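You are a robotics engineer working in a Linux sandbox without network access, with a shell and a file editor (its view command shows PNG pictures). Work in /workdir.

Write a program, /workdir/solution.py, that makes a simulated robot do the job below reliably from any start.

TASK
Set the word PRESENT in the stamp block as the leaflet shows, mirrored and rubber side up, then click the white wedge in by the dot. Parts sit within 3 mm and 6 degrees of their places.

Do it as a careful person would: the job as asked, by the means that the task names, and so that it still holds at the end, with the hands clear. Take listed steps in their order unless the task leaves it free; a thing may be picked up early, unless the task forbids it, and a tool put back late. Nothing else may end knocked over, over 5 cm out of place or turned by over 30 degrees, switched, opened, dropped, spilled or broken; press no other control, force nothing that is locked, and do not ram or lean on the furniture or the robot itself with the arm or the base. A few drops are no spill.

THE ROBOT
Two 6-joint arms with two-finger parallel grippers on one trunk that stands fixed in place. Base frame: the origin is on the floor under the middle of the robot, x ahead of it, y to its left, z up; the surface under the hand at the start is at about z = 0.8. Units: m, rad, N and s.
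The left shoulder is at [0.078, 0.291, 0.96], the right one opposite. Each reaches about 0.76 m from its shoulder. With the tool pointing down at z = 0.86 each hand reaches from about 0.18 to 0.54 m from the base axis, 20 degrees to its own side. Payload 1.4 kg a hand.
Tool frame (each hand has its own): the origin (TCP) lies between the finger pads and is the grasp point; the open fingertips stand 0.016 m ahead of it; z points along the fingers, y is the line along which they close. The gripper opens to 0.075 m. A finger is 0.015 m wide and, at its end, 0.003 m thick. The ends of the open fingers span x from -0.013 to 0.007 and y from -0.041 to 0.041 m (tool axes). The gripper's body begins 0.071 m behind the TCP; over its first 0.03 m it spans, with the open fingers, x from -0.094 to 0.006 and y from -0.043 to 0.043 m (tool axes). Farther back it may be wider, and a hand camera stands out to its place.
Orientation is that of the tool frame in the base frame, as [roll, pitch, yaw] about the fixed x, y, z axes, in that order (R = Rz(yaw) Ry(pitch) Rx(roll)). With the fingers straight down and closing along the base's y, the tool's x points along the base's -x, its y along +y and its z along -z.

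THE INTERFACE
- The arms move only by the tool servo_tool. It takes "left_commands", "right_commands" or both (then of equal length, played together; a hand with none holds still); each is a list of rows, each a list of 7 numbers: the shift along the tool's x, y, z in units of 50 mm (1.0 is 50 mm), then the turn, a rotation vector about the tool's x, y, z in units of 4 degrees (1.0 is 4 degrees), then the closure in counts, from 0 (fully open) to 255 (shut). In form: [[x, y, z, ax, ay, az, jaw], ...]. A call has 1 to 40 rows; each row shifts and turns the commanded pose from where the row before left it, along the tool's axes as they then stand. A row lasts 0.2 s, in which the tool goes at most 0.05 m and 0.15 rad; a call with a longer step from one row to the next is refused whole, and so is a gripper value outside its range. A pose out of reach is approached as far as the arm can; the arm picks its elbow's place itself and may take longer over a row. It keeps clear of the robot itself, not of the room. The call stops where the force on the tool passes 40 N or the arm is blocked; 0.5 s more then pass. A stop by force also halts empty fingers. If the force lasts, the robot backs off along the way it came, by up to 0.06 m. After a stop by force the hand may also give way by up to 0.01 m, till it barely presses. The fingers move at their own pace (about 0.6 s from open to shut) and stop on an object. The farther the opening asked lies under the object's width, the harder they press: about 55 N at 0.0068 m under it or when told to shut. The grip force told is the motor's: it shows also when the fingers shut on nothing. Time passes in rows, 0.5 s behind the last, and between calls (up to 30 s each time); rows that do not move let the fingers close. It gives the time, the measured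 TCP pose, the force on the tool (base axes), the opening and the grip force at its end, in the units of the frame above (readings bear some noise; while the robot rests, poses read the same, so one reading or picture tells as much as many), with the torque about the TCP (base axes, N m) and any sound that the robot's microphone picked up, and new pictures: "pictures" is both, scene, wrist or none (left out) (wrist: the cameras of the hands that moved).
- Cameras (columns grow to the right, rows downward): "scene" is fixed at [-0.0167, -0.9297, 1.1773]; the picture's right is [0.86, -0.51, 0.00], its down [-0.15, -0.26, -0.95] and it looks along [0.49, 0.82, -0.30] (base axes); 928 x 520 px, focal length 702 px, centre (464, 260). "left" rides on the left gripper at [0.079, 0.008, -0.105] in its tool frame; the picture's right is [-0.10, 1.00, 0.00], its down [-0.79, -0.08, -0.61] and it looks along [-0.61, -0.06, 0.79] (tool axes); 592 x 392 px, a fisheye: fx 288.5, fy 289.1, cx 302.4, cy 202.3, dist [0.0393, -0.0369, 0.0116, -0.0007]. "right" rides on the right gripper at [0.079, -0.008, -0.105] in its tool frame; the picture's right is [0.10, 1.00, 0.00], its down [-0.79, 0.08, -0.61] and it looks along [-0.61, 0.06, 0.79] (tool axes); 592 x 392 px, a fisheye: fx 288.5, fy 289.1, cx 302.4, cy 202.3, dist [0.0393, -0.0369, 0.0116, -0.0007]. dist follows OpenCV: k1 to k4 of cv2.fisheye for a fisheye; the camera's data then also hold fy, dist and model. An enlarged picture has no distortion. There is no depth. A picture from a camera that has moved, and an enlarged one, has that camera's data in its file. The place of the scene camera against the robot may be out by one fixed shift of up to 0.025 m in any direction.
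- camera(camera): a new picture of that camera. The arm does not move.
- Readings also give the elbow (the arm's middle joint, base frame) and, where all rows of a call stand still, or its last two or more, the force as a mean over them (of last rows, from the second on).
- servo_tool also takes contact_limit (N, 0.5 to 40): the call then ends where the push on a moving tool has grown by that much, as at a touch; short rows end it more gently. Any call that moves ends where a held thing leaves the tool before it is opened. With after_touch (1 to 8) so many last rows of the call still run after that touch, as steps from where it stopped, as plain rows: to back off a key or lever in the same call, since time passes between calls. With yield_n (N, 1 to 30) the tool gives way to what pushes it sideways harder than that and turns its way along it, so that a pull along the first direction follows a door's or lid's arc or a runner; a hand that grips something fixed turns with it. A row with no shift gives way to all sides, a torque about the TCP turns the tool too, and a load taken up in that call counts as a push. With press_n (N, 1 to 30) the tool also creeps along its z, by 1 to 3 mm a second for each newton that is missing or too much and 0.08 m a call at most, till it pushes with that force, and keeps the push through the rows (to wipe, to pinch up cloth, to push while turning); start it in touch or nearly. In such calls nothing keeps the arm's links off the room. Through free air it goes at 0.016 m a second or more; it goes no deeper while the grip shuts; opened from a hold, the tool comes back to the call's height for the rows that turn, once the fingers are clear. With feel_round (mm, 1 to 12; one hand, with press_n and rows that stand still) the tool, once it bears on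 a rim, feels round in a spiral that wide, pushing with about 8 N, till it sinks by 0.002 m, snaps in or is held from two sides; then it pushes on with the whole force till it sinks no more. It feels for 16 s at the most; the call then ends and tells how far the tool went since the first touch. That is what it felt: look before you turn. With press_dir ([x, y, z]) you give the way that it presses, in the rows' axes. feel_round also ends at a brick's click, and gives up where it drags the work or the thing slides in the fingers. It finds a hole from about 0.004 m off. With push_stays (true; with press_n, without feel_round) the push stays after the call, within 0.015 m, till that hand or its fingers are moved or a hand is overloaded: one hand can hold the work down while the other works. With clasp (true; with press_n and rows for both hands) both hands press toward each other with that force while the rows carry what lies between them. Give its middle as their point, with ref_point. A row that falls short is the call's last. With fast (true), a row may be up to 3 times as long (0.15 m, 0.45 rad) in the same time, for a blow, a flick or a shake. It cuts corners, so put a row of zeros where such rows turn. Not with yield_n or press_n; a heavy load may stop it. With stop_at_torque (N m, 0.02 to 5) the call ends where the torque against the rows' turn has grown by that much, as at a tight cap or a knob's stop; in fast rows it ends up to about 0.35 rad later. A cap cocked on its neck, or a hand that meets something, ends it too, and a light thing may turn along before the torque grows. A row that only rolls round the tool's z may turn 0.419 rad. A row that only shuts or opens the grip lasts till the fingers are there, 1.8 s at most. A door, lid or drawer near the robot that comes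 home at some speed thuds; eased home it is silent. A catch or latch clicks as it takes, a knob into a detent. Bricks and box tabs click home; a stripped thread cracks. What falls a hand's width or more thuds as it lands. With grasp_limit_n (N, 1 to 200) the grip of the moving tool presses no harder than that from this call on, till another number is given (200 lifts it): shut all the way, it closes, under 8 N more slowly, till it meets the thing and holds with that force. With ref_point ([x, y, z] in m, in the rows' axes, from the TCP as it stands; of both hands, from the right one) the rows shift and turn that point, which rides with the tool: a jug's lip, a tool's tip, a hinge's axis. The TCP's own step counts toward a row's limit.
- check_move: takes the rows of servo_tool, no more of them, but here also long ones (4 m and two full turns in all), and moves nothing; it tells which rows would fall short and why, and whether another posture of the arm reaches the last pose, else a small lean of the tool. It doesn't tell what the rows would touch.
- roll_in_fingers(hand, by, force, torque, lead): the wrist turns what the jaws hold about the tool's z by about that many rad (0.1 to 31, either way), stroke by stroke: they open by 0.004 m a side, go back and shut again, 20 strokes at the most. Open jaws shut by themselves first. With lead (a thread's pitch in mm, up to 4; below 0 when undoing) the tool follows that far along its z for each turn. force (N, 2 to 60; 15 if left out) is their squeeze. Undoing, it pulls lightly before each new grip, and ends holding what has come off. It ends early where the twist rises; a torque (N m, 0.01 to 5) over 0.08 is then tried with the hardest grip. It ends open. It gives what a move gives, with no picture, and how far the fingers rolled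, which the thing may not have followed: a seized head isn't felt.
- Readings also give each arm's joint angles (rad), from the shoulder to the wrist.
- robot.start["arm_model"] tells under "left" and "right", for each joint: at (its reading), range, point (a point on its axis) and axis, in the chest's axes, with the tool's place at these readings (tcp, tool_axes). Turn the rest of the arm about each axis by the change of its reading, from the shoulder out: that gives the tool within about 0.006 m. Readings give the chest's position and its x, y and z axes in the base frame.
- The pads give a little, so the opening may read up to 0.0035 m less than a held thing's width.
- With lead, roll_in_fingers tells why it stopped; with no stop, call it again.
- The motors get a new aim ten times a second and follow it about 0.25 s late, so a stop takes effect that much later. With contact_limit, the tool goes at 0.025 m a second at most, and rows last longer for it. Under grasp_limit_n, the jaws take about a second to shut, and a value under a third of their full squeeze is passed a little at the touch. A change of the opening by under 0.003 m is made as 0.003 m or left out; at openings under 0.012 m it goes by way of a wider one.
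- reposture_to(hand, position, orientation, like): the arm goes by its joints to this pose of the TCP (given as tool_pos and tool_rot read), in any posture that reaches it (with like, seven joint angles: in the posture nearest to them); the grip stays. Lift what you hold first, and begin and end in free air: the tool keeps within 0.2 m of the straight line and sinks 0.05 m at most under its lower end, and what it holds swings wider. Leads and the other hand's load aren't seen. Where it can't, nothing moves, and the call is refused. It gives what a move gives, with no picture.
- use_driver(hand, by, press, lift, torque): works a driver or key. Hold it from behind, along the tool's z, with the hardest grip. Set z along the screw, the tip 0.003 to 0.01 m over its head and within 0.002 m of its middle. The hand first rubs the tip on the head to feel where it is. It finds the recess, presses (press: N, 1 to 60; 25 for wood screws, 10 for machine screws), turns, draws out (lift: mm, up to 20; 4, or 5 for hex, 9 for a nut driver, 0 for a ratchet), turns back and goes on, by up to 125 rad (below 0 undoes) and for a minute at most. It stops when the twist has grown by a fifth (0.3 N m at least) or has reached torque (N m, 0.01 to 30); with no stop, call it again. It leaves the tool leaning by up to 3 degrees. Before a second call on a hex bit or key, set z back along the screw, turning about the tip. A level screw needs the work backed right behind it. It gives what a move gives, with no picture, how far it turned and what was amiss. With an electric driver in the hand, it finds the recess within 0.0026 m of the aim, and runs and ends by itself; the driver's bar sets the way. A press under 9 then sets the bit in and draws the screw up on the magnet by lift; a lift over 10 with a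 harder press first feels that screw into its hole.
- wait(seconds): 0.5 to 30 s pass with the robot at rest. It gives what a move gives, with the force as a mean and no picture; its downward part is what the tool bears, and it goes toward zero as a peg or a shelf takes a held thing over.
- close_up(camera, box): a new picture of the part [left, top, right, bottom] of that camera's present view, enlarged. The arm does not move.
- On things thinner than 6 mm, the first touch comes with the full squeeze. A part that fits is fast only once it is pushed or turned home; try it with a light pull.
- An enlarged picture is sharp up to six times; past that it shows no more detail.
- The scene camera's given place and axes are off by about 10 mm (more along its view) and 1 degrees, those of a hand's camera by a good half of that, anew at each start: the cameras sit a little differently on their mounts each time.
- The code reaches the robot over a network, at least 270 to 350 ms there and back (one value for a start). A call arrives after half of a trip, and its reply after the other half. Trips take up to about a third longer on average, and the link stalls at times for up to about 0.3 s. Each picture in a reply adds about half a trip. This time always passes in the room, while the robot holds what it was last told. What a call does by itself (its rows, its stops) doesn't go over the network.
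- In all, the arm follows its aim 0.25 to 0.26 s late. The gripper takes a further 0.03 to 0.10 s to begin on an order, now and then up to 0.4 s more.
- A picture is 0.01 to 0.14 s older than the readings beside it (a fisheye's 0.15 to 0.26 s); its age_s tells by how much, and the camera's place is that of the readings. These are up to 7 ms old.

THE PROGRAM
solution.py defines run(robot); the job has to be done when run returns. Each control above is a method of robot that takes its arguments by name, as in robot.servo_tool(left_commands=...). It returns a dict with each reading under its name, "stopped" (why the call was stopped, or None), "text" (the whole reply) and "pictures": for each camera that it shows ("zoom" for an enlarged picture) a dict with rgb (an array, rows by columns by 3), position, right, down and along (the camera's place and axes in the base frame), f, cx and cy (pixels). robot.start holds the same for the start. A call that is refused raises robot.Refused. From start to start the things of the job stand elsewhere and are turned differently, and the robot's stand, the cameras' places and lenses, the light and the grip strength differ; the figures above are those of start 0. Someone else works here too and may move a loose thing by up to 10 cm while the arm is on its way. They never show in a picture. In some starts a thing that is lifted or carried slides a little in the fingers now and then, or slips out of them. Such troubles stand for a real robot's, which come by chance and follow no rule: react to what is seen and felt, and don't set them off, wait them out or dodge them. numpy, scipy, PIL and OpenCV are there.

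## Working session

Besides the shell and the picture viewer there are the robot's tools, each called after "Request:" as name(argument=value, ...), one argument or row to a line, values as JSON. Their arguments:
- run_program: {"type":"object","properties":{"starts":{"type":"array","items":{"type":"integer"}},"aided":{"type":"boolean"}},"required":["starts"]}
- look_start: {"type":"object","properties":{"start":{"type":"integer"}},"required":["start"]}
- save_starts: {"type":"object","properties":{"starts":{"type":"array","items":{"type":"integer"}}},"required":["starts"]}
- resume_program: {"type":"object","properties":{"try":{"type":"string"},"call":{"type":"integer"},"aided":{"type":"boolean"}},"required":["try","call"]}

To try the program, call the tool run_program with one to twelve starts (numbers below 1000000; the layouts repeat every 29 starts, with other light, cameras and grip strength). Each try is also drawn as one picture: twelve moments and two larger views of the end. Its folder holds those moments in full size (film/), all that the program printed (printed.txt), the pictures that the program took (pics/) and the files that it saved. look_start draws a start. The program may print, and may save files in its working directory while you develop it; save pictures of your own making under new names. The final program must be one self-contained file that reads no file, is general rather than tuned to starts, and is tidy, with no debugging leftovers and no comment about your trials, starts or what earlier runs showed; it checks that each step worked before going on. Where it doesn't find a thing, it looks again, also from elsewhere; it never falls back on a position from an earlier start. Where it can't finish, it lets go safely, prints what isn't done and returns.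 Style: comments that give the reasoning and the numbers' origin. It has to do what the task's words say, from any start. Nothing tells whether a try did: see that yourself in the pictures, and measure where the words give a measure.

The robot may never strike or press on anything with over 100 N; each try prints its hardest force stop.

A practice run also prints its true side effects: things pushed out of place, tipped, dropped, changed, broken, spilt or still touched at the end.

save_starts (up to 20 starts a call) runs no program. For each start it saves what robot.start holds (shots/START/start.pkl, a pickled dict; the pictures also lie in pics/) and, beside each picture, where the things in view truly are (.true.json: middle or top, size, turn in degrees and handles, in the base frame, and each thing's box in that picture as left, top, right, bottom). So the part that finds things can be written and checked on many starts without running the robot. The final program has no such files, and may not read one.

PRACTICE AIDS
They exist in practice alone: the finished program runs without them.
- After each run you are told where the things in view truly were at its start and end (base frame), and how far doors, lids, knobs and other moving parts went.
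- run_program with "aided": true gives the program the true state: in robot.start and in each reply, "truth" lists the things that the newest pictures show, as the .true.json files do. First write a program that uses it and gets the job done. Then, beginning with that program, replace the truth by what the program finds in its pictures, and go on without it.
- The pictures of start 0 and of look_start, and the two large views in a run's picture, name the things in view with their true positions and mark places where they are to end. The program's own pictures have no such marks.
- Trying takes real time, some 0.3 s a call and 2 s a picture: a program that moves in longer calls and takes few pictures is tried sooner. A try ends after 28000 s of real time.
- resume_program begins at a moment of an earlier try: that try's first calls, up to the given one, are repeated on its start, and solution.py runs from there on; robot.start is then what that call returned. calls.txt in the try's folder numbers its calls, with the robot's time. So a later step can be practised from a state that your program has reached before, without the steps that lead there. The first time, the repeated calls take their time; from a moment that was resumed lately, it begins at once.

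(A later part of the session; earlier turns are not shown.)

Request:
run_program(
  starts=[113,212,123,124,125,126,131,127,245,234,216,266],
  aided=true,
)

```text
start 113: the program ran to its end; ended at 945 s after 557 calls; force stops 0; side effects: none; picture: runs/023_start113/film.png
truly, at the start (base frame, m): orange letter stamp middle [0.509, -0.097, 0.821], turned 80.0 degrees; blue letter stamp middle [0.548, -0.147, 0.821], turned 151.0 degrees; red letter stamp middle [0.453, 0.002, 0.821], turned -122.0 degrees; green letter stamp middle [0.443, -0.149, 0.821], turned -150.0 degrees; red letter stamp middle [0.557, 0.248, 0.821], turned -17.0 degrees; yellow letter stamp middle [0.428, 0.087, 0.821], turned -156.0 degrees; teal letter stamp middle [0.526, 0.18, 0.821], turned 15.0 degrees; locking wedge middle [0.593, -0.016, 0.811], turned 12.0 degrees; stamp leaflet middle [0.478, -0.44, 0.933], turned -84.0 degrees; purple letter stamp middle [0.415, 0.23, 0.821], turned -78.0 degrees; pink letter stamp middle [0.413, 0.04, 0.821], turned -95.0 degrees; type board middle [0.475, 0.04, 0.808], turned -90.0 degrees; stamp block middle [0.505, 0.04, 0.821], turned -90.0 degrees; felt pen middle [0.659, -0.223, 0.806], turned -6.0 degrees; felt pen cap middle [0.666, -0.17, 0.806], turned -6.0 degrees; crumpled paper towel middle [0.683, -0.459, 0.818], its own corners [[0.664, -0.427, 0.804], [0.655, -0.475, 0.809], [0.72, -0.469, 0.804], [0.723, -0.439, 0.824]], 41% lying open
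truly, at the end (base frame, m): orange letter stamp middle [0.505, 0.1, 0.835], turned -90.0 degrees; blue letter stamp middle [0.506, 0.081, 0.835], turned -90.0 degrees; red letter stamp middle [0.506, 0.062, 0.835], turned -90.0 degrees; green letter stamp middle [0.506, 0.047, 0.835], turned -90.0 degrees; red letter stamp middle [0.506, 0.031, 0.835], turned -90.0 degrees; yellow letter stamp middle [0.506, 0.014, 0.835], turned -90.0 degrees; teal letter stamp middle [0.506, -0.004, 0.835], turned -90.0 degrees; locking wedge middle [0.505, -0.021, 0.833], turned -90.0 degrees; stamp leaflet middle [0.478, -0.44, 0.933], turned -84.0 degrees; purple letter stamp middle [0.415, 0.23, 0.821], turned -78.0 degrees; pink letter stamp middle [0.413, 0.04, 0.821], turned -95.0 degrees; type board middle [0.475, 0.04, 0.808], turned -90.0 degrees; stamp block middle [0.505, 0.041, 0.821], turned -90.0 degrees
[557 945]   follow [-1. 14. -5.  1.  6.  3.] [ 4. -4.  2. -3.  3.  7.] True True
real 1953 s, cpu 135 s, 397 MB

start 212: the program ran to its end; ended at 674 s after 406 calls; force stops 0; side effects: none; picture: runs/023_start212/film.png
truly, at the start (base frame, m): orange letter stamp middle [0.444, -0.11, 0.821], turned 64.0 degrees; blue letter stamp middle [0.535, -0.189, 0.821], turned 140.0 degrees; red letter stamp middle [0.428, -0.023, 0.821], turned 4.0 degrees; green letter stamp middle [0.4, -0.179, 0.821], turned 89.0 degrees; red letter stamp middle [0.565, 0.188, 0.821], turned -12.0 degrees; yellow letter stamp middle [0.413, 0.115, 0.821], turned -84.0 degrees; teal letter stamp middle [0.495, 0.173, 0.821], turned -24.0 degrees; locking wedge middle [0.512, -0.09, 0.816], turned 4.0 degrees; stamp leaflet middle [0.468, -0.485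, 0.933], turned -88.0 degrees; purple letter stamp middle [0.415, 0.23, 0.821], turned -78.0 degrees; pink letter stamp middle [0.413, 0.04, 0.821], turned -95.0 degrees; type board middle [0.475, 0.04, 0.808], turned -90.0 degrees; stamp block middle [0.505, 0.04, 0.821], turned -90.0 degrees; round brush middle [0.44, -0.735, 0.804], turned 95.0 degrees; gesso jar lid middle [0.638, 0.252, 0.807], turned -90.0 degrees; gesso jar middle [0.688, 0.172, 0.843], turned -90.0 degrees
truly, at the end (base frame, m): orange letter stamp middle [0.506, 0.1, 0.835], turned -90.0 degrees; blue letter stamp middle [0.506, 0.081, 0.835], turned -90.0 degrees; red letter stamp middle [0.506, 0.062, 0.835], turned -90.0 degrees; green letter stamp middle [0.506, 0.047, 0.835], turned -90.0 degrees; red letter stamp middle [0.506, 0.031, 0.835], turned -90.0 degrees; yellow letter stamp middle [0.505, 0.014, 0.835], turned -90.0 degrees; teal letter stamp middle [0.505, -0.004, 0.835], turned -90.0 degrees; locking wedge middle [0.506, -0.021, 0.833], turned -90.0 degrees; purple letter stamp middle [0.415, 0.23, 0.821], turned -78.0 degrees; stamp leaflet middle [0.468, -0.485, 0.933], turned -88.0 degrees; pink letter stamp middle [0.413, 0.04, 0.821], turned -95.0 degrees; type board middle [0.475, 0.04, 0.808], turned -90.0 degrees; stamp block middle [0.506, 0.041, 0.821], turned -90.0 degrees
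[406 674]   follow [ -1.   9. -12.   8. -10.   1.] [  1.   1. -17.   9.  -3.   4.] True True
real 1428 s, cpu 101 s, 365 MB

start 123: the program ran to its end; ended at 47 s after 24 calls; force stops 0; side effects: none; picture: runs/023_start123/film.png
truly, at the start (base frame, m): orange letter stamp middle [0.497, -0.273, 0.821], turned -112.0 degrees; blue letter stamp middle [0.532, -0.362, 0.81], turned -102.0 degrees; red letter stamp middle [0.456, -0.158, 0.821], turned -51.0 degrees; green letter stamp middle [0.393, -0.319, 0.811], turned -78.0 degrees; red letter stamp middle [0.543, 0.135, 0.812], turned -16.0 degrees; yellow letter stamp middle [0.432, -0.016, 0.821], turned -171.0 degrees; teal letter stamp middle [0.505, 0.023, 0.821], turned 72.0 degrees; locking wedge middle [0.644, -0.26, 0.809], turned 12.0 degrees; stamp leaflet middle [0.512, -0.629, 0.933], turned -90.0 degrees; purple letter stamp middle [0.465, 0.08, 0.821], turned -78.0 degrees
truly, at the end (base frame, m): orange letter stamp middle [0.497, -0.273, 0.821], turned -112.0 degrees; blue letter stamp middle [0.532, -0.362, 0.81], turned -102.0 degrees; red letter stamp middle [0.456, -0.158, 0.821], turned -51.0 degrees; green letter stamp middle [0.393, -0.319, 0.811], turned -78.0 degrees; red letter stamp middle [0.543, 0.135, 0.812], turned -16.0 degrees; yellow letter stamp middle [0.432, -0.016, 0.821], turned -171.0 degrees; teal letter stamp middle [0.505, 0.023, 0.821], turned 72.0 degrees; locking wedge middle [0.644, -0.26, 0.809], turned 12.0 degrees; pink letter stamp middle [0.463, -0.11, 0.821], turned -95.0 degrees; purple letter stamp middle [0.465, 0.08, 0.821], turned -78.0 degrees; type board middle [0.525, -0.11, 0.808], turned -90.0 degrees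; stamp leaflet middle [0.512, -0.629, 0.933], turned -90.0 degrees; stamp block middle [0.555, -0.11, 0.821], turned -90.0 degrees
[24 47]   follow [-4. -1. -4.  4.  1.  2.] [-1. -1. -4.  4.  1.  0.] True True
real 107 s, cpu 9 s, 381 MB

start 124: the program ran to its end; ended at 661 s after 405 calls; force stops 0; side effects: none; picture: runs/023_start124/film.png
truly, at the start (base frame, m): orange letter stamp middle [0.43, -0.134, 0.821], turned 126.0 degrees; blue letter stamp middle [0.489, -0.228, 0.821], turned -143.0 degrees; red letter stamp middle [0.321, -0.091, 0.821], turned 102.0 degrees; green letter stamp middle [0.316, -0.261, 0.807], turned 18.0 degrees; red letter stamp middle [0.476, 0.201, 0.821], turned -21.0 degrees; yellow letter stamp middle [0.34, 0.047, 0.821], turned 71.0 degrees; teal letter stamp middle [0.386, 0.073, 0.821], turned -115.0 degrees; locking wedge middle [0.539, -0.124, 0.812], turned -14.0 degrees; purple letter stamp middle [0.365, 0.18, 0.821], turned -78.0 degrees; stamp leaflet middle [0.464, -0.519, 0.933], turned -90.0 degrees; pink letter stamp middle [0.363, -0.01, 0.821], turned -95.0 degrees; type board middle [0.425, -0.01, 0.808], turned -90.0 degrees; stamp block middle [0.455, -0.01, 0.821], turned -90.0 degrees; felt pen middle [0.609, -0.273, 0.806], turned -6.0 degrees; felt pen cap middle [0.616, -0.22, 0.806], turned -6.0 degrees; gesso jar lid middle [0.588, 0.202, 0.807], turned -90.0 degrees
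truly, at the end (base frame, m): orange letter stamp middle [0.455, 0.05, 0.835], turned -90.0 degrees; blue letter stamp middle [0.455, 0.03, 0.835], turned -90.0 degrees; red letter stamp middle [0.455, 0.012, 0.835], turned -90.0 degrees; green letter stamp middle [0.455, -0.004, 0.835], turned -90.0 degrees; red letter stamp middle [0.455, -0.019, 0.835], turned -90.0 degrees; yellow letter stamp middle [0.455, -0.037, 0.835], turned -90.0 degrees; teal letter stamp middle [0.455, -0.055, 0.835], turned -90.0 degrees; locking wedge middle [0.455, -0.072, 0.833], turned -90.0 degrees; purple letter stamp middle [0.365, 0.18, 0.821], turned -78.0 degrees; stamp leaflet middle [0.464, -0.519, 0.933], turned -90.0 degrees; pink letter stamp middle [0.363, -0.01, 0.821], turned -95.0 degrees; type board middle [0.425, -0.01, 0.808], turned -90.0 degrees; felt pen middle [0.609, -0.273, 0.806], turned -6.0 degrees; gesso jar lid middle [0.588, 0.202, 0.807], turned -90.0 degrees; stamp block middle [0.455, -0.01, 0.821], turned -90.0 degrees
[405 661]   follow [-11.  -9.  -7.   8.   1.  -7.] [  4.   3. -14.  10.  -4.   2.] True True
real 1414 s, cpu 106 s, 380 MB

start 125: the program ran to its end; ended at 624 s after 404 calls; force stops 0; side effects: none; picture: runs/023_start125/film.png
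truly, at the start (base frame, m): orange letter stamp middle [0.444, -0.11, 0.821], turned 64.0 degrees; blue letter stamp middle [0.535, -0.189, 0.821], turned 140.0 degrees; red letter stamp middle [0.428, -0.023, 0.821], turned 4.0 degrees; green letter stamp middle [0.4, -0.179, 0.821], turned 89.0 degrees; red letter stamp middle [0.565, 0.188, 0.821], turned -12.0 degrees; yellow letter stamp middle [0.413, 0.115, 0.821], turned -84.0 degrees; teal letter stamp middle [0.495, 0.173, 0.821], turned -24.0 degrees; locking wedge middle [0.512, -0.09, 0.816], turned 4.0 degrees; stamp leaflet middle [0.468, -0.485, 0.933], turned -88.0 degrees; purple letter stamp middle [0.415, 0.23, 0.821], turned -78.0 degrees; pink letter stamp middle [0.413, 0.04, 0.821], turned -95.0 degrees; felt pen middle [0.659, -0.223, 0.806], turned -6.0 degrees; type board middle [0.475, 0.04, 0.808], turned -90.0 degrees; felt pen cap middle [0.666, -0.17, 0.806], turned -6.0 degrees; stamp block middle [0.505, 0.04, 0.821], turned -90.0 degrees; crumpled paper towel middle [0.683, -0.459, 0.818], its own corners [[0.664, -0.427, 0.804], [0.655, -0.475, 0.809], [0.72, -0.469, 0.804], [0.723, -0.439, 0.824]], 41% lying open
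truly, at the end (base frame, m): orange letter stamp middle [0.504, 0.1, 0.835], turned -90.0 degrees; blue letter stamp middle [0.504, 0.081, 0.835], turned 90.0 degrees; red letter stamp middle [0.505, 0.062, 0.835], turned -90.0 degrees; green letter stamp middle [0.505, 0.047, 0.835], turned -90.0 degrees; red letter stamp middle [0.505, 0.031, 0.835], turned -90.0 degrees; yellow letter stamp middle [0.505, 0.014, 0.835], turned -90.0 degrees; teal letter stamp middle [0.505, -0.004, 0.835], turned -90.0 degrees; locking wedge middle [0.505, -0.021, 0.833], turned 90.0 degrees; purple letter stamp middle [0.415, 0.23, 0.821], turned -78.0 degrees; stamp leaflet middle [0.468, -0.485, 0.933], turned -88.0 degrees; pink letter stamp middle [0.413, 0.04, 0.821], turned -95.0 degrees; type board middle [0.475, 0.04, 0.808], turned -90.0 degrees; stamp block middle [0.505, 0.041, 0.821], turned -90.0 degrees
[404 624]   follow [  2.  -5. -18.  14.  -4.   6.] [  0.  18. -32.  17.  -2.  -0.] True True
real 1424 s, cpu 87 s, 364 MB

start 126: the program ran to its end; ended at 807 s after 469 calls; force stops 0; side effects: none; picture: runs/023_start126/film.png
truly, at the start (base frame, m): orange letter stamp middle [0.47, -0.145, 0.821], turned -82.0 degrees; blue letter stamp middle [0.559, -0.239, 0.821], turned 54.0 degrees; red letter stamp middle [0.414, -0.116, 0.821], turned -41.0 degrees; green letter stamp middle [0.384, -0.269, 0.811], turned 18.0 degrees; red letter stamp middle [0.492, 0.219, 0.821], turned 85.0 degrees; yellow letter stamp middle [0.356, 0.028, 0.812], turned -27.0 degrees; teal letter stamp middle [0.47, 0.125, 0.821], turned -97.0 degrees; locking wedge middle [0.516, -0.14, 0.816], turned -130.0 degrees; stamp leaflet middle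 [0.448, -0.531, 0.933], turned -85.0 degrees; purple letter stamp middle [0.415, 0.18, 0.821], turned -78.0 degrees; pink letter stamp middle [0.413, -0.01, 0.821], turned -95.0 degrees; type board middle [0.475, -0.01, 0.808], turned -90.0 degrees; stamp block middle [0.505, -0.01, 0.821], turned -90.0 degrees; gesso jar lid middle [0.638, 0.202, 0.807], turned -90.0 degrees; round brush middle [0.44, -0.785, 0.804], turned 95.0 degrees; gesso jar middle [0.688, 0.122, 0.843], turned -90.0 degrees
truly, at the end (base frame, m): orange letter stamp middle [0.505, 0.05, 0.835], turned -90.0 degrees; blue letter stamp middle [0.505, 0.031, 0.835], turned 90.0 degrees; red letter stamp middle [0.505, 0.012, 0.835], turned -90.0 degrees; green letter stamp middle [0.504, -0.003, 0.835], turned -90.0 degrees; red letter stamp middle [0.505, -0.019, 0.835], turned -90.0 degrees; yellow letter stamp middle [0.504, -0.036, 0.835], turned -90.0 degrees; teal letter stamp middle [0.505, -0.054, 0.835], turned -90.0 degrees; locking wedge middle [0.504, -0.071, 0.833], turned 90.0 degrees; purple letter stamp middle [0.415, 0.18, 0.821], turned -78.0 degrees; stamp leaflet middle [0.448, -0.531, 0.933], turned -85.0 degrees; pink letter stamp middle [0.413, -0.01, 0.821], turned -95.0 degrees
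[469 807]   follow [-1. -7.  7. -3. -1. -5.] [  3.  -9.  18. -10.   1.   3.] True True
real 1616 s, cpu 114 s, 371 MB

start 131: the program ran to its end; ended at 677 s after 410 calls; force stops 0; side effects: none; picture: runs/023_start131/film.png
truly, at the start (base frame, m): orange letter stamp middle [0.42, -0.045, 0.821], turned -82.0 degrees; blue letter stamp middle [0.558, -0.058, 0.811], turned -79.0 degrees; red letter stamp middle [0.397, 0.013, 0.821], turned -106.0 degrees; green letter stamp middle [0.399, -0.081, 0.821], turned 108.0 degrees; red letter stamp middle [0.49, 0.244, 0.821], turned -53.0 degrees; yellow letter stamp middle [0.356, 0.125, 0.821], turned -1.0 degrees; teal letter stamp middle [0.42, 0.225, 0.821], turned -97.0 degrees; locking wedge middle [0.485, -0.042, 0.819], turned -86.0 degrees; purple letter stamp middle [0.365, 0.28, 0.821], turned -78.0 degrees; stamp leaflet middle [0.394, -0.392, 0.933], turned -86.0 degrees; pink letter stamp middle [0.363, 0.09, 0.821], turned -95.0 degrees; type board middle [0.425, 0.09, 0.808], turned -90.0 degrees; stamp block middle [0.455, 0.09, 0.821], turned -90.0 degrees; round brush middle [0.39, -0.685, 0.804], turned 95.0 degrees; gesso jar lid middle [0.588, 0.302, 0.807], turned -90.0 degrees; gesso jar middle [0.638, 0.222, 0.843], turned -90.0 degrees
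truly, at the end (base frame, m): orange letter stamp middle [0.455, 0.15, 0.835], turned -90.0 degrees; blue letter stamp middle [0.455, 0.131, 0.835], turned -90.0 degrees; red letter stamp middle [0.455, 0.112, 0.835], turned -90.0 degrees; green letter stamp middle [0.455, 0.097, 0.835], turned -90.0 degrees; red letter stamp middle [0.455, 0.081, 0.835], turned -90.0 degrees; yellow letter stamp middle [0.455, 0.064, 0.835], turned -90.0 degrees; teal letter stamp middle [0.455, 0.046, 0.835], turned -90.0 degrees; locking wedge middle [0.455, 0.029, 0.833], turned -90.0 degrees; stamp leaflet middle [0.394, -0.392, 0.933], turned -86.0 degrees; purple letter stamp middle [0.365, 0.28, 0.821], turned -78.0 degrees; pink letter stamp middle [0.363, 0.09, 0.821], turned -95.0 degrees; type board middle [0.425, 0.09, 0.808], turned -90.0 degrees; stamp block middle [0.455, 0.09, 0.821], turned -90.0 degrees; gesso jar lid middle [0.588, 0.302, 0.807], turned -90.0 degrees
[410 676]   follow [-15. -26.  20.  -4.   1. -14.] [  3. -15.  14.  -7.  -2.   6.] True True
real 1432 s, cpu 105 s, 365 MB

start 127: the program ran to its end; ended at 754 s after 458 calls; force stops 0; side effects: none; picture: runs/023_start127/film.png
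truly, at the start (base frame, m): orange letter stamp middle [0.455, -0.167, 0.821], turned -113.0 degrees; blue letter stamp middle [0.513, -0.222, 0.821], turned -153.0 degrees; red letter stamp middle [0.437, -0.1, 0.821], turned 59.0 degrees; green letter stamp middle [0.379, -0.216, 0.821], turned 38.0 degrees; red letter stamp middle [0.519, 0.145, 0.821], turned -151.0 degrees; yellow letter stamp middle [0.382, 0.063, 0.821], turned -177.0 degrees; teal letter stamp middle [0.47, 0.125, 0.821], turned -97.0 degrees; locking wedge middle [0.613, -0.213, 0.807], turned -29.0 degrees; stamp leaflet middle [0.444, -0.486, 0.933], turned -95.0 degrees; purple letter stamp middle [0.415, 0.18, 0.821], turned -78.0 degrees; pink letter stamp middle [0.413, -0.01, 0.821], turned -95.0 degrees; type board middle [0.475, -0.01, 0.808], turned -90.0 degrees; stamp block middle [0.505, -0.01, 0.821], turned -90.0 degrees; round brush middle [0.44, -0.785, 0.804], turned 95.0 degrees
truly, at the end (base frame, m): orange letter stamp middle [0.505, 0.05, 0.835], turned -90.0 degrees; blue letter stamp middle [0.505, 0.031, 0.835], turned -90.0 degrees; red letter stamp middle [0.505, 0.012, 0.835], turned -90.0 degrees; green letter stamp middle [0.504, -0.003, 0.835], turned -90.0 degrees; red letter stamp middle [0.505, -0.019, 0.835], turned -90.0 degrees; yellow letter stamp middle [0.505, -0.036, 0.835], turned -90.0 degrees; teal letter stamp middle [0.504, -0.054, 0.835], turned -90.0 degrees; locking wedge middle [0.505, -0.071, 0.833], turned 90.0 degrees; stamp leaflet middle [0.444, -0.486, 0.933], turned -95.0 degrees; purple letter stamp middle [0.415, 0.18, 0.821], turned -78.0 degrees; pink letter stamp middle [0.413, -0.01, 0.821], turned -95.0 degrees
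[458 754]   follow [  1.  -5. -17.   9.  -4.   1.] [ -1.   6. -15.   4.   2.  -2.] True True
real 1542 s, cpu 106 s, 397 MB

start 245: the program ran to its end; ended at 574 s after 370 calls; force stops 0; side effects: none; picture: runs/023_start245/film.png
truly, at the start (base frame, m): orange letter stamp middle [0.404, -0.179, 0.821], turned -177.0 degrees; blue letter stamp middle [0.448, -0.256, 0.821], turned -4.0 degrees; red letter stamp middle [0.333, -0.121, 0.821], turned 62.0 degrees; green letter stamp middle [0.321, -0.232, 0.821], turned -166.0 degrees; red letter stamp middle [0.45, 0.166, 0.821], turned 104.0 degrees; yellow letter stamp middle [0.385, -0.004, 0.821], turned 144.0 degrees; teal letter stamp middle [0.401, 0.044, 0.821], turned 130.0 degrees; locking wedge middle [0.513, -0.166, 0.816], turned 122.0 degrees; purple letter stamp middle [0.365, 0.13, 0.821], turned -78.0 degrees; pink letter stamp middle [0.363, -0.06, 0.821], turned -95.0 degrees; type board middle [0.425, -0.06, 0.808], turned -90.0 degrees; stamp block middle [0.455, -0.06, 0.821], turned -90.0 degrees; stamp leaflet middle [0.41, -0.518, 0.933], turned -90.0 degrees; gesso jar lid middle [0.588, 0.152, 0.807], turned -90.0 degrees; felt pen cap middle [0.616, -0.27, 0.806], turned -6.0 degrees; felt pen middle [0.609, -0.323, 0.806], turned -6.0 degrees
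truly, at the end (base frame, m): orange letter stamp middle [0.455, 0.0, 0.835], turned -90.0 degrees; blue letter stamp middle [0.455, -0.019, 0.835], turned 90.0 degrees; red letter stamp middle [0.455, -0.038, 0.835], turned -90.0 degrees; green letter stamp middle [0.455, -0.053, 0.835], turned -90.0 degrees; red letter stamp middle [0.455, -0.069, 0.835], turned -90.0 degrees; yellow letter stamp middle [0.455, -0.086, 0.835], turned -90.0 degrees; teal letter stamp middle [0.455, -0.104, 0.835], turned -90.0 degrees; locking wedge middle [0.455, -0.121, 0.833], turned 90.0 degrees; stamp leaflet middle [0.41, -0.518, 0.933], turned -90.0 degrees; purple letter stamp middle [0.365, 0.13, 0.821], turned -78.0 degrees; pink letter stamp middle [0.363, -0.06, 0.821], turned -95.0 degrees; type board middle [0.425, -0.06, 0.808], turned -90.0 degrees; stamp block middle [0.455, -0.059, 0.821], turned -90.0 degrees; felt pen middle [0.609, -0.323, 0.806], turned -6.0 degrees; felt pen cap middle [0.616, -0.27, 0.806], turned -6.0 degrees
[370 573]   follow [ -1. -20.   6.  -5.   4.   1.] [-3. -1. -5.  3. -1. -1.] True True
real 1303 s, cpu 92 s, 365 MB

start 234: the program ran to its end; ended at 914 s after 552 calls; force stops 0; side effects: none; picture: runs/023_start234/film.png
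truly, at the start (base frame, m): orange letter stamp middle [0.468, -0.229, 0.821], turned -62.0 degrees; blue letter stamp middle [0.46, -0.318, 0.811], turned -10.0 degrees; red letter stamp middle [0.423, -0.094, 0.821], turned -72.0 degrees; green letter stamp middle [0.378, -0.303, 0.812], turned -28.0 degrees; red letter stamp middle [0.488, 0.14, 0.821], turned -19.0 degrees; yellow letter stamp middle [0.431, -0.014, 0.821], turned -49.0 degrees; teal letter stamp middle [0.452, 0.075, 0.821], turned 31.0 degrees; locking wedge middle [0.589, -0.206, 0.813], turned -2.0 degrees; purple letter stamp middle [0.415, 0.13, 0.821], turned -78.0 degrees; stamp leaflet middle [0.5, -0.55, 0.933], turned -89.0 degrees; pink letter stamp middle [0.413, -0.06, 0.821], turned -95.0 degrees; type board middle [0.475, -0.06, 0.808], turned -90.0 degrees; stamp block middle [0.505, -0.06, 0.821], turned -90.0 degrees
truly, at the end (base frame, m): orange letter stamp middle [0.506, 0.0, 0.835], turned -90.0 degrees; blue letter stamp middle [0.506, -0.019, 0.835], turned 90.0 degrees; red letter stamp middle [0.506, -0.038, 0.835], turned -90.0 degrees; green letter stamp middle [0.505, -0.053, 0.835], turned -90.0 degrees; red letter stamp middle [0.505, -0.069, 0.835], turned -90.0 degrees; yellow letter stamp middle [0.505, -0.086, 0.835], turned -90.0 degrees; teal letter stamp middle [0.505, -0.104, 0.835], turned -90.0 degrees; locking wedge middle [0.505, -0.121, 0.833], turned -90.0 degrees; purple letter stamp middle [0.415, 0.13, 0.821], turned -78.0 degrees; stamp leaflet middle [0.5, -0.55, 0.933], turned -89.0 degrees; pink letter stamp middle [0.413, -0.06, 0.821], turned -95.0 degrees; type board middle [0.475, -0.06, 0.808], turned -90.0 degrees; stamp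 block middle [0.505, -0.06, 0.821], turned -90.0 degrees
truly, parts that move: journal cover turns from 0 (shut) to 180 (open) degrees: 180 at the start, 180 to 180 on the way, 180 at the end
[552 914]   follow [  2. -15.  19. -17.  -2.   0.] [  2. -13.  10.   0.  -1.   3.] True True
real 1948 s, cpu 149 s, 382 MB

start 216: the program ran to its end; ended at 607 s after 367 calls; force stops 0; side effects: none; picture: runs/023_start216/film.png
truly, at the start (base frame, m): orange letter stamp middle [0.404, -0.179, 0.821], turned -177.0 degrees; blue letter stamp middle [0.448, -0.256, 0.821], turned -4.0 degrees; red letter stamp middle [0.333, -0.121, 0.821], turned 62.0 degrees; green letter stamp middle [0.321, -0.232, 0.821], turned -166.0 degrees; red letter stamp middle [0.45, 0.166, 0.821], turned 104.0 degrees; yellow letter stamp middle [0.385, -0.004, 0.821], turned 144.0 degrees; teal letter stamp middle [0.401, 0.044, 0.821], turned 130.0 degrees; locking wedge middle [0.513, -0.166, 0.816], turned 122.0 degrees; stamp leaflet middle [0.41, -0.518, 0.933], turned -90.0 degrees; purple letter stamp middle [0.365, 0.13, 0.821], turned -78.0 degrees; gesso jar lid middle [0.588, 0.152, 0.807], turned -90.0 degrees; pink letter stamp middle [0.363, -0.06, 0.821], turned -95.0 degrees; index card middle [0.55, 0.56, 0.801], turned -88.0 degrees; spare spray head middle [0.665, 0.17, 0.808], turned -94.0 degrees; butterfly tissue middle [0.675, 0.225, 0.801], its own corners [[0.579, 0.295, 0.8], [0.674, 0.102, 0.8], [0.756, 0.15, 0.806], [0.758, 0.295, 0.8]], 100% lying open; type board middle [0.425, -0.06, 0.808], turned -90.0 degrees
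truly, at the end (base frame, m): orange letter stamp middle [0.454, 0.0, 0.835], turned -90.0 degrees; blue letter stamp middle [0.455, -0.019, 0.835], turned 90.0 degrees; red letter stamp middle [0.455, -0.038, 0.835], turned -90.0 degrees; green letter stamp middle [0.454, -0.053, 0.835], turned -90.0 degrees; red letter stamp middle [0.455, -0.069, 0.835], turned -90.0 degrees; yellow letter stamp middle [0.454, -0.086, 0.835], turned -90.0 degrees; teal letter stamp middle [0.454, -0.104, 0.835], turned -90.0 degrees; locking wedge middle [0.455, -0.121, 0.833], turned -93.0 degrees; stamp leaflet middle [0.41, -0.518, 0.933], turned -90.0 degrees; purple letter stamp middle [0.365, 0.13, 0.821], turned -78.0 degrees; pink letter stamp middle [0.363, -0.06, 0.821], turned -95.0 degrees; type board middle [0.425, -0.06, 0.808], turned -90.0 degrees; stamp block middle [0.455, -0.059, 0.821], turned -90.0 degrees; felt pen middle [0.609, -0.323, 0.806], turned -6.0 degrees; felt pen cap middle [0.616, -0.27, 0.806], turned -6.0 degrees
[367 607]   follow [  1. -15.  -2.  -5.   1.   3.] [ 1. -2. -2. -2.  2. -0.] True True
real 1315 s, cpu 86 s, 365 MB

start 266: the program ran to its end; ended at 517 s after 335 calls; force stops 0; side effects: none; picture: runs/023_start266/film.png
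truly, at the start (base frame, m): orange letter stamp middle [0.41, -0.263, 0.821], turned 43.0 degrees; blue letter stamp middle [0.505, -0.335, 0.821], turned 0.0 degrees; red letter stamp middle [0.342, -0.164, 0.821], turned 5.0 degrees; green letter stamp middle [0.464, -0.338, 0.821], turned 15.0 degrees; red letter stamp middle [0.44, 0.107, 0.821], turned 82.0 degrees; yellow letter stamp middle [0.342, -0.035, 0.821], turned 156.0 degrees; teal letter stamp middle [0.404, 0.033, 0.821], turned -56.0 degrees; locking wedge middle [0.51, -0.198, 0.816], turned -75.0 degrees; pink letter stamp middle [0.363, -0.11, 0.821], turned -95.0 degrees; type board middle [0.425, -0.11, 0.808], turned -90.0 degrees; stamp block middle [0.455, -0.11, 0.821], turned -90.0 degrees; purple letter stamp middle [0.365, 0.08, 0.821], turned -78.0 degrees; stamp leaflet middle [0.437, -0.587, 0.933], turned -88.0 degrees; felt pen cap middle [0.616, -0.32, 0.806], turned -6.0 degrees; index card middle [0.55, 0.51, 0.801], turned -88.0 degrees; felt pen middle [0.609, -0.373, 0.806], turned -6.0 degrees
truly, at the end (base frame, m): orange letter stamp middle [0.454, -0.05, 0.835], turned -90.0 degrees; blue letter stamp middle [0.454, -0.069, 0.835], turned 90.0 degrees; red letter stamp middle [0.454, -0.088, 0.835], turned -90.0 degrees; green letter stamp middle [0.455, -0.103, 0.835], turned -90.0 degrees; red letter stamp middle [0.455, -0.119, 0.835], turned -90.0 degrees; yellow letter stamp middle [0.455, -0.136, 0.835], turned -90.0 degrees; teal letter stamp middle [0.455, -0.154, 0.835], turned -90.0 degrees; locking wedge middle [0.455, -0.171, 0.833], turned -89.0 degrees; pink letter stamp middle [0.363, -0.11, 0.821], turned -95.0 degrees; purple letter stamp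 middle [0.365, 0.08, 0.821], turned -78.0 degrees; stamp leaflet middle [0.437, -0.587, 0.933], turned -88.0 degrees; type board middle [0.425, -0.11, 0.808], turned -90.0 degrees; stamp block middle [0.455, -0.109, 0.821], turned -90.0 degrees; index card middle [0.55, 0.51, 0.801], turned -88.0 degrees; felt pen middle [0.609, -0.373, 0.806], turned -6.0 degrees; felt pen cap middle [0.616, -0.32, 0.806], turned -6.0 degrees
[335 516]   follow [ 0. -4. -6.  4. -3.  2.] [-2. -5. -1. -0. -1.  1.] True True
real 1226 s, cpu 81 s, 365 MB
```

```bash
cd /workdir && ls && cat runs/023_start123/log.txt | tail -80
```

```text
__pycache__
a1.py
a2.py
a3.py
a4.py
a5.py
a6.py
a7.py
build.py
cases.py
collect.py
core.py
crop104.py
data.py
dev.py
devlog.py
e1.py
e2.py
ed.py
exp1.py
final_016.py
final_test.py
fits.pkl
g1.py
g2.py
g3.py
g4.py
g5.py
g6.py
g7.py
getpic.py
glare.txt
gp.py
k2.py
kin.py
lg.sh
lint.py
m1.png
m2.png
m3.png
mem.txt
mkfinal.py
mont.py
mounts.pkl
np_009_start4.pkl
np_009_start9.pkl
p104.py
pics
places_009_start4.pkl
places_009_start9.pkl
plot.py
r4.txt
r9.txt
rec.py
replay.py
rp.py
runs
shots
sol.py
sol_009.py
sol_010.py
sol_011.py
sol_012.py
sol_014.py
sol_015.py
sol_016.py
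sol_017.py
sol_018.py
solution.py
src
start0
state.py
stiff.pkl
t1.py
t10.py
t11.py
t2.py
t3.py
t4.py
t5.py
t6.py
t6b.py
t6b.txt
t7.py
t8.py
t9.py
tab.py
tops.pkl
u1.py
u2.py
u3.py
u4.py
u5.py
u6.py
u7.py
u8.py
u9.py
v1.py
v104.pkl
v2.py
v3.py
v4.py
vis.py
w1.py
w10.py
w11.py
w12.py
w13.py
w14.py
w15.py
w16.py
w17.py
w2.py
w20.py
w21.py
w22.py
w3.py
w4.py
w5.py
w6.py
w7.py
w8.py
w9.py
wedge_ref.pkl
wedge_refh.pkl
wedges.pkl
wide.pkl
wl.py
x1.py
x2.py
x3.py
x4.py
x5.py
x6.py
x7.py
x8.py
x9.py
y1.py
y10.py
y11.py
y2.py
y3.py
y4.py
y5.py
y6.py
y7.py
y8.py
y9.py
z1.py
z2.py
z3.py
z4.py
z5.py
z6.py
[2 3]   follow [ -0. -11.   8.  -1.  -2.  -4.] [0. 0. 0. 0. 0. 0.] True True
[4 8]   follow [ 0. -5. -4.  2.  7. -1.] [0. 0. 0. 0. 0. 0.] True True
[5 9]   follow [ 6. 11.  5. -1. -1.  7.] [ 0.  2. -1.  0.  0.  1.] True True
[7 11]   follow [ 3. 10. -2.  0. -3.  2.] [-0.  1.  1. -0. -1.  0.] True True
[9 15]   follow [ 2.  5.  2. -1.  3.  0.] [-1.  0. -2.  0.  0. -0.] True True
[10 15]   place left dazzled share 0.92 rough [  3.1  36.   -4.3  10.  -28.5 142.4]
[11 15]   place right  share 0.83 rough [ 45.5  17.5  -6.3  30.3 -12.7 115.7]
[11 15] leaflet [-0.043 -0.513] 1.1285119684197196
[11 15]   adopt R 0.55 (-123.1 95.1 -12.0) yaw -162 tilt 0 ERR [-0.1  1.1 -0. ] dyaw 9 ttilt 0
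[11 15]   adopt A 0.52 (-89.0 190.1 -12.0) yaw -80 tilt 0 ERR [ 1.   0.1 -0. ] dyaw -2 ttilt 0
[12 27]   follow [ -0.  11. -16.  -7.  -4.  -1.] [-1. -1. -2.  0. -0. -1.] True True
[13 27]   place left dazzled share 0.92 rough [  1.7 -19.2   0.2  25.6 -10.4  -2.8]
[14 30]   follow [ -4.  20. -19.  17.   5.  -2.] [-1. -2.  0.  2.  1. -0.] True True
[15 30]   place left dazzled share 0.85  [ 2.  -2.4 -2.   8.6 -8.4 -8.6]
[15 30] SETBACK no camera can be brought to see that place
[16 32]   follow [-1. -4.  5.  2. -5.  1.] [-1. -4.  2. -1. -0. -0.] True True
[17 32]   place left dazzled share 0.92  [-1.   0.9  0.4 -3.   1.4 -4.6]
[18 36]   follow [ -1. -20.  34. -19.  -4.   0.] [-0. -4.  2. -1.  1. -0.] True True
[19 36]   place left dazzled share 0.93  [ 1.6  2.5  0.3 -5.6 -2.3 -2.6]
[19 36] SETBACK no camera can be brought to see that place
[20 38]   follow [  1.  -8.  19. -14.   4.  -1.] [-0. -2. -1.  1.  1. -0.] True True
[21 38]   place left dazzled share 0.93  [-1.  -1.1  0.6  2.9 -1.1  4. ]
[22 42]   follow [ 1.  0.  8. -4.  1. -3.] [-0. -0. -3.  3.  1. -0.] True True
[23 42]   place left dazzled share 0.92  [ 1.2 -1.3 -1.8  4.9 -3.6 -5.1]
[23 42] SETBACK no camera can be brought to see that place
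Not done: no camera can be brought to see that place. Not in place: T, N, E, S, E, R, P, wedge.
[24 47]   follow [-4. -1. -4.  4.  1.  2.] [-1. -1. -4.  4.  1.  0.] True True
real 107 s, cpu 9 s, 381 MB
```

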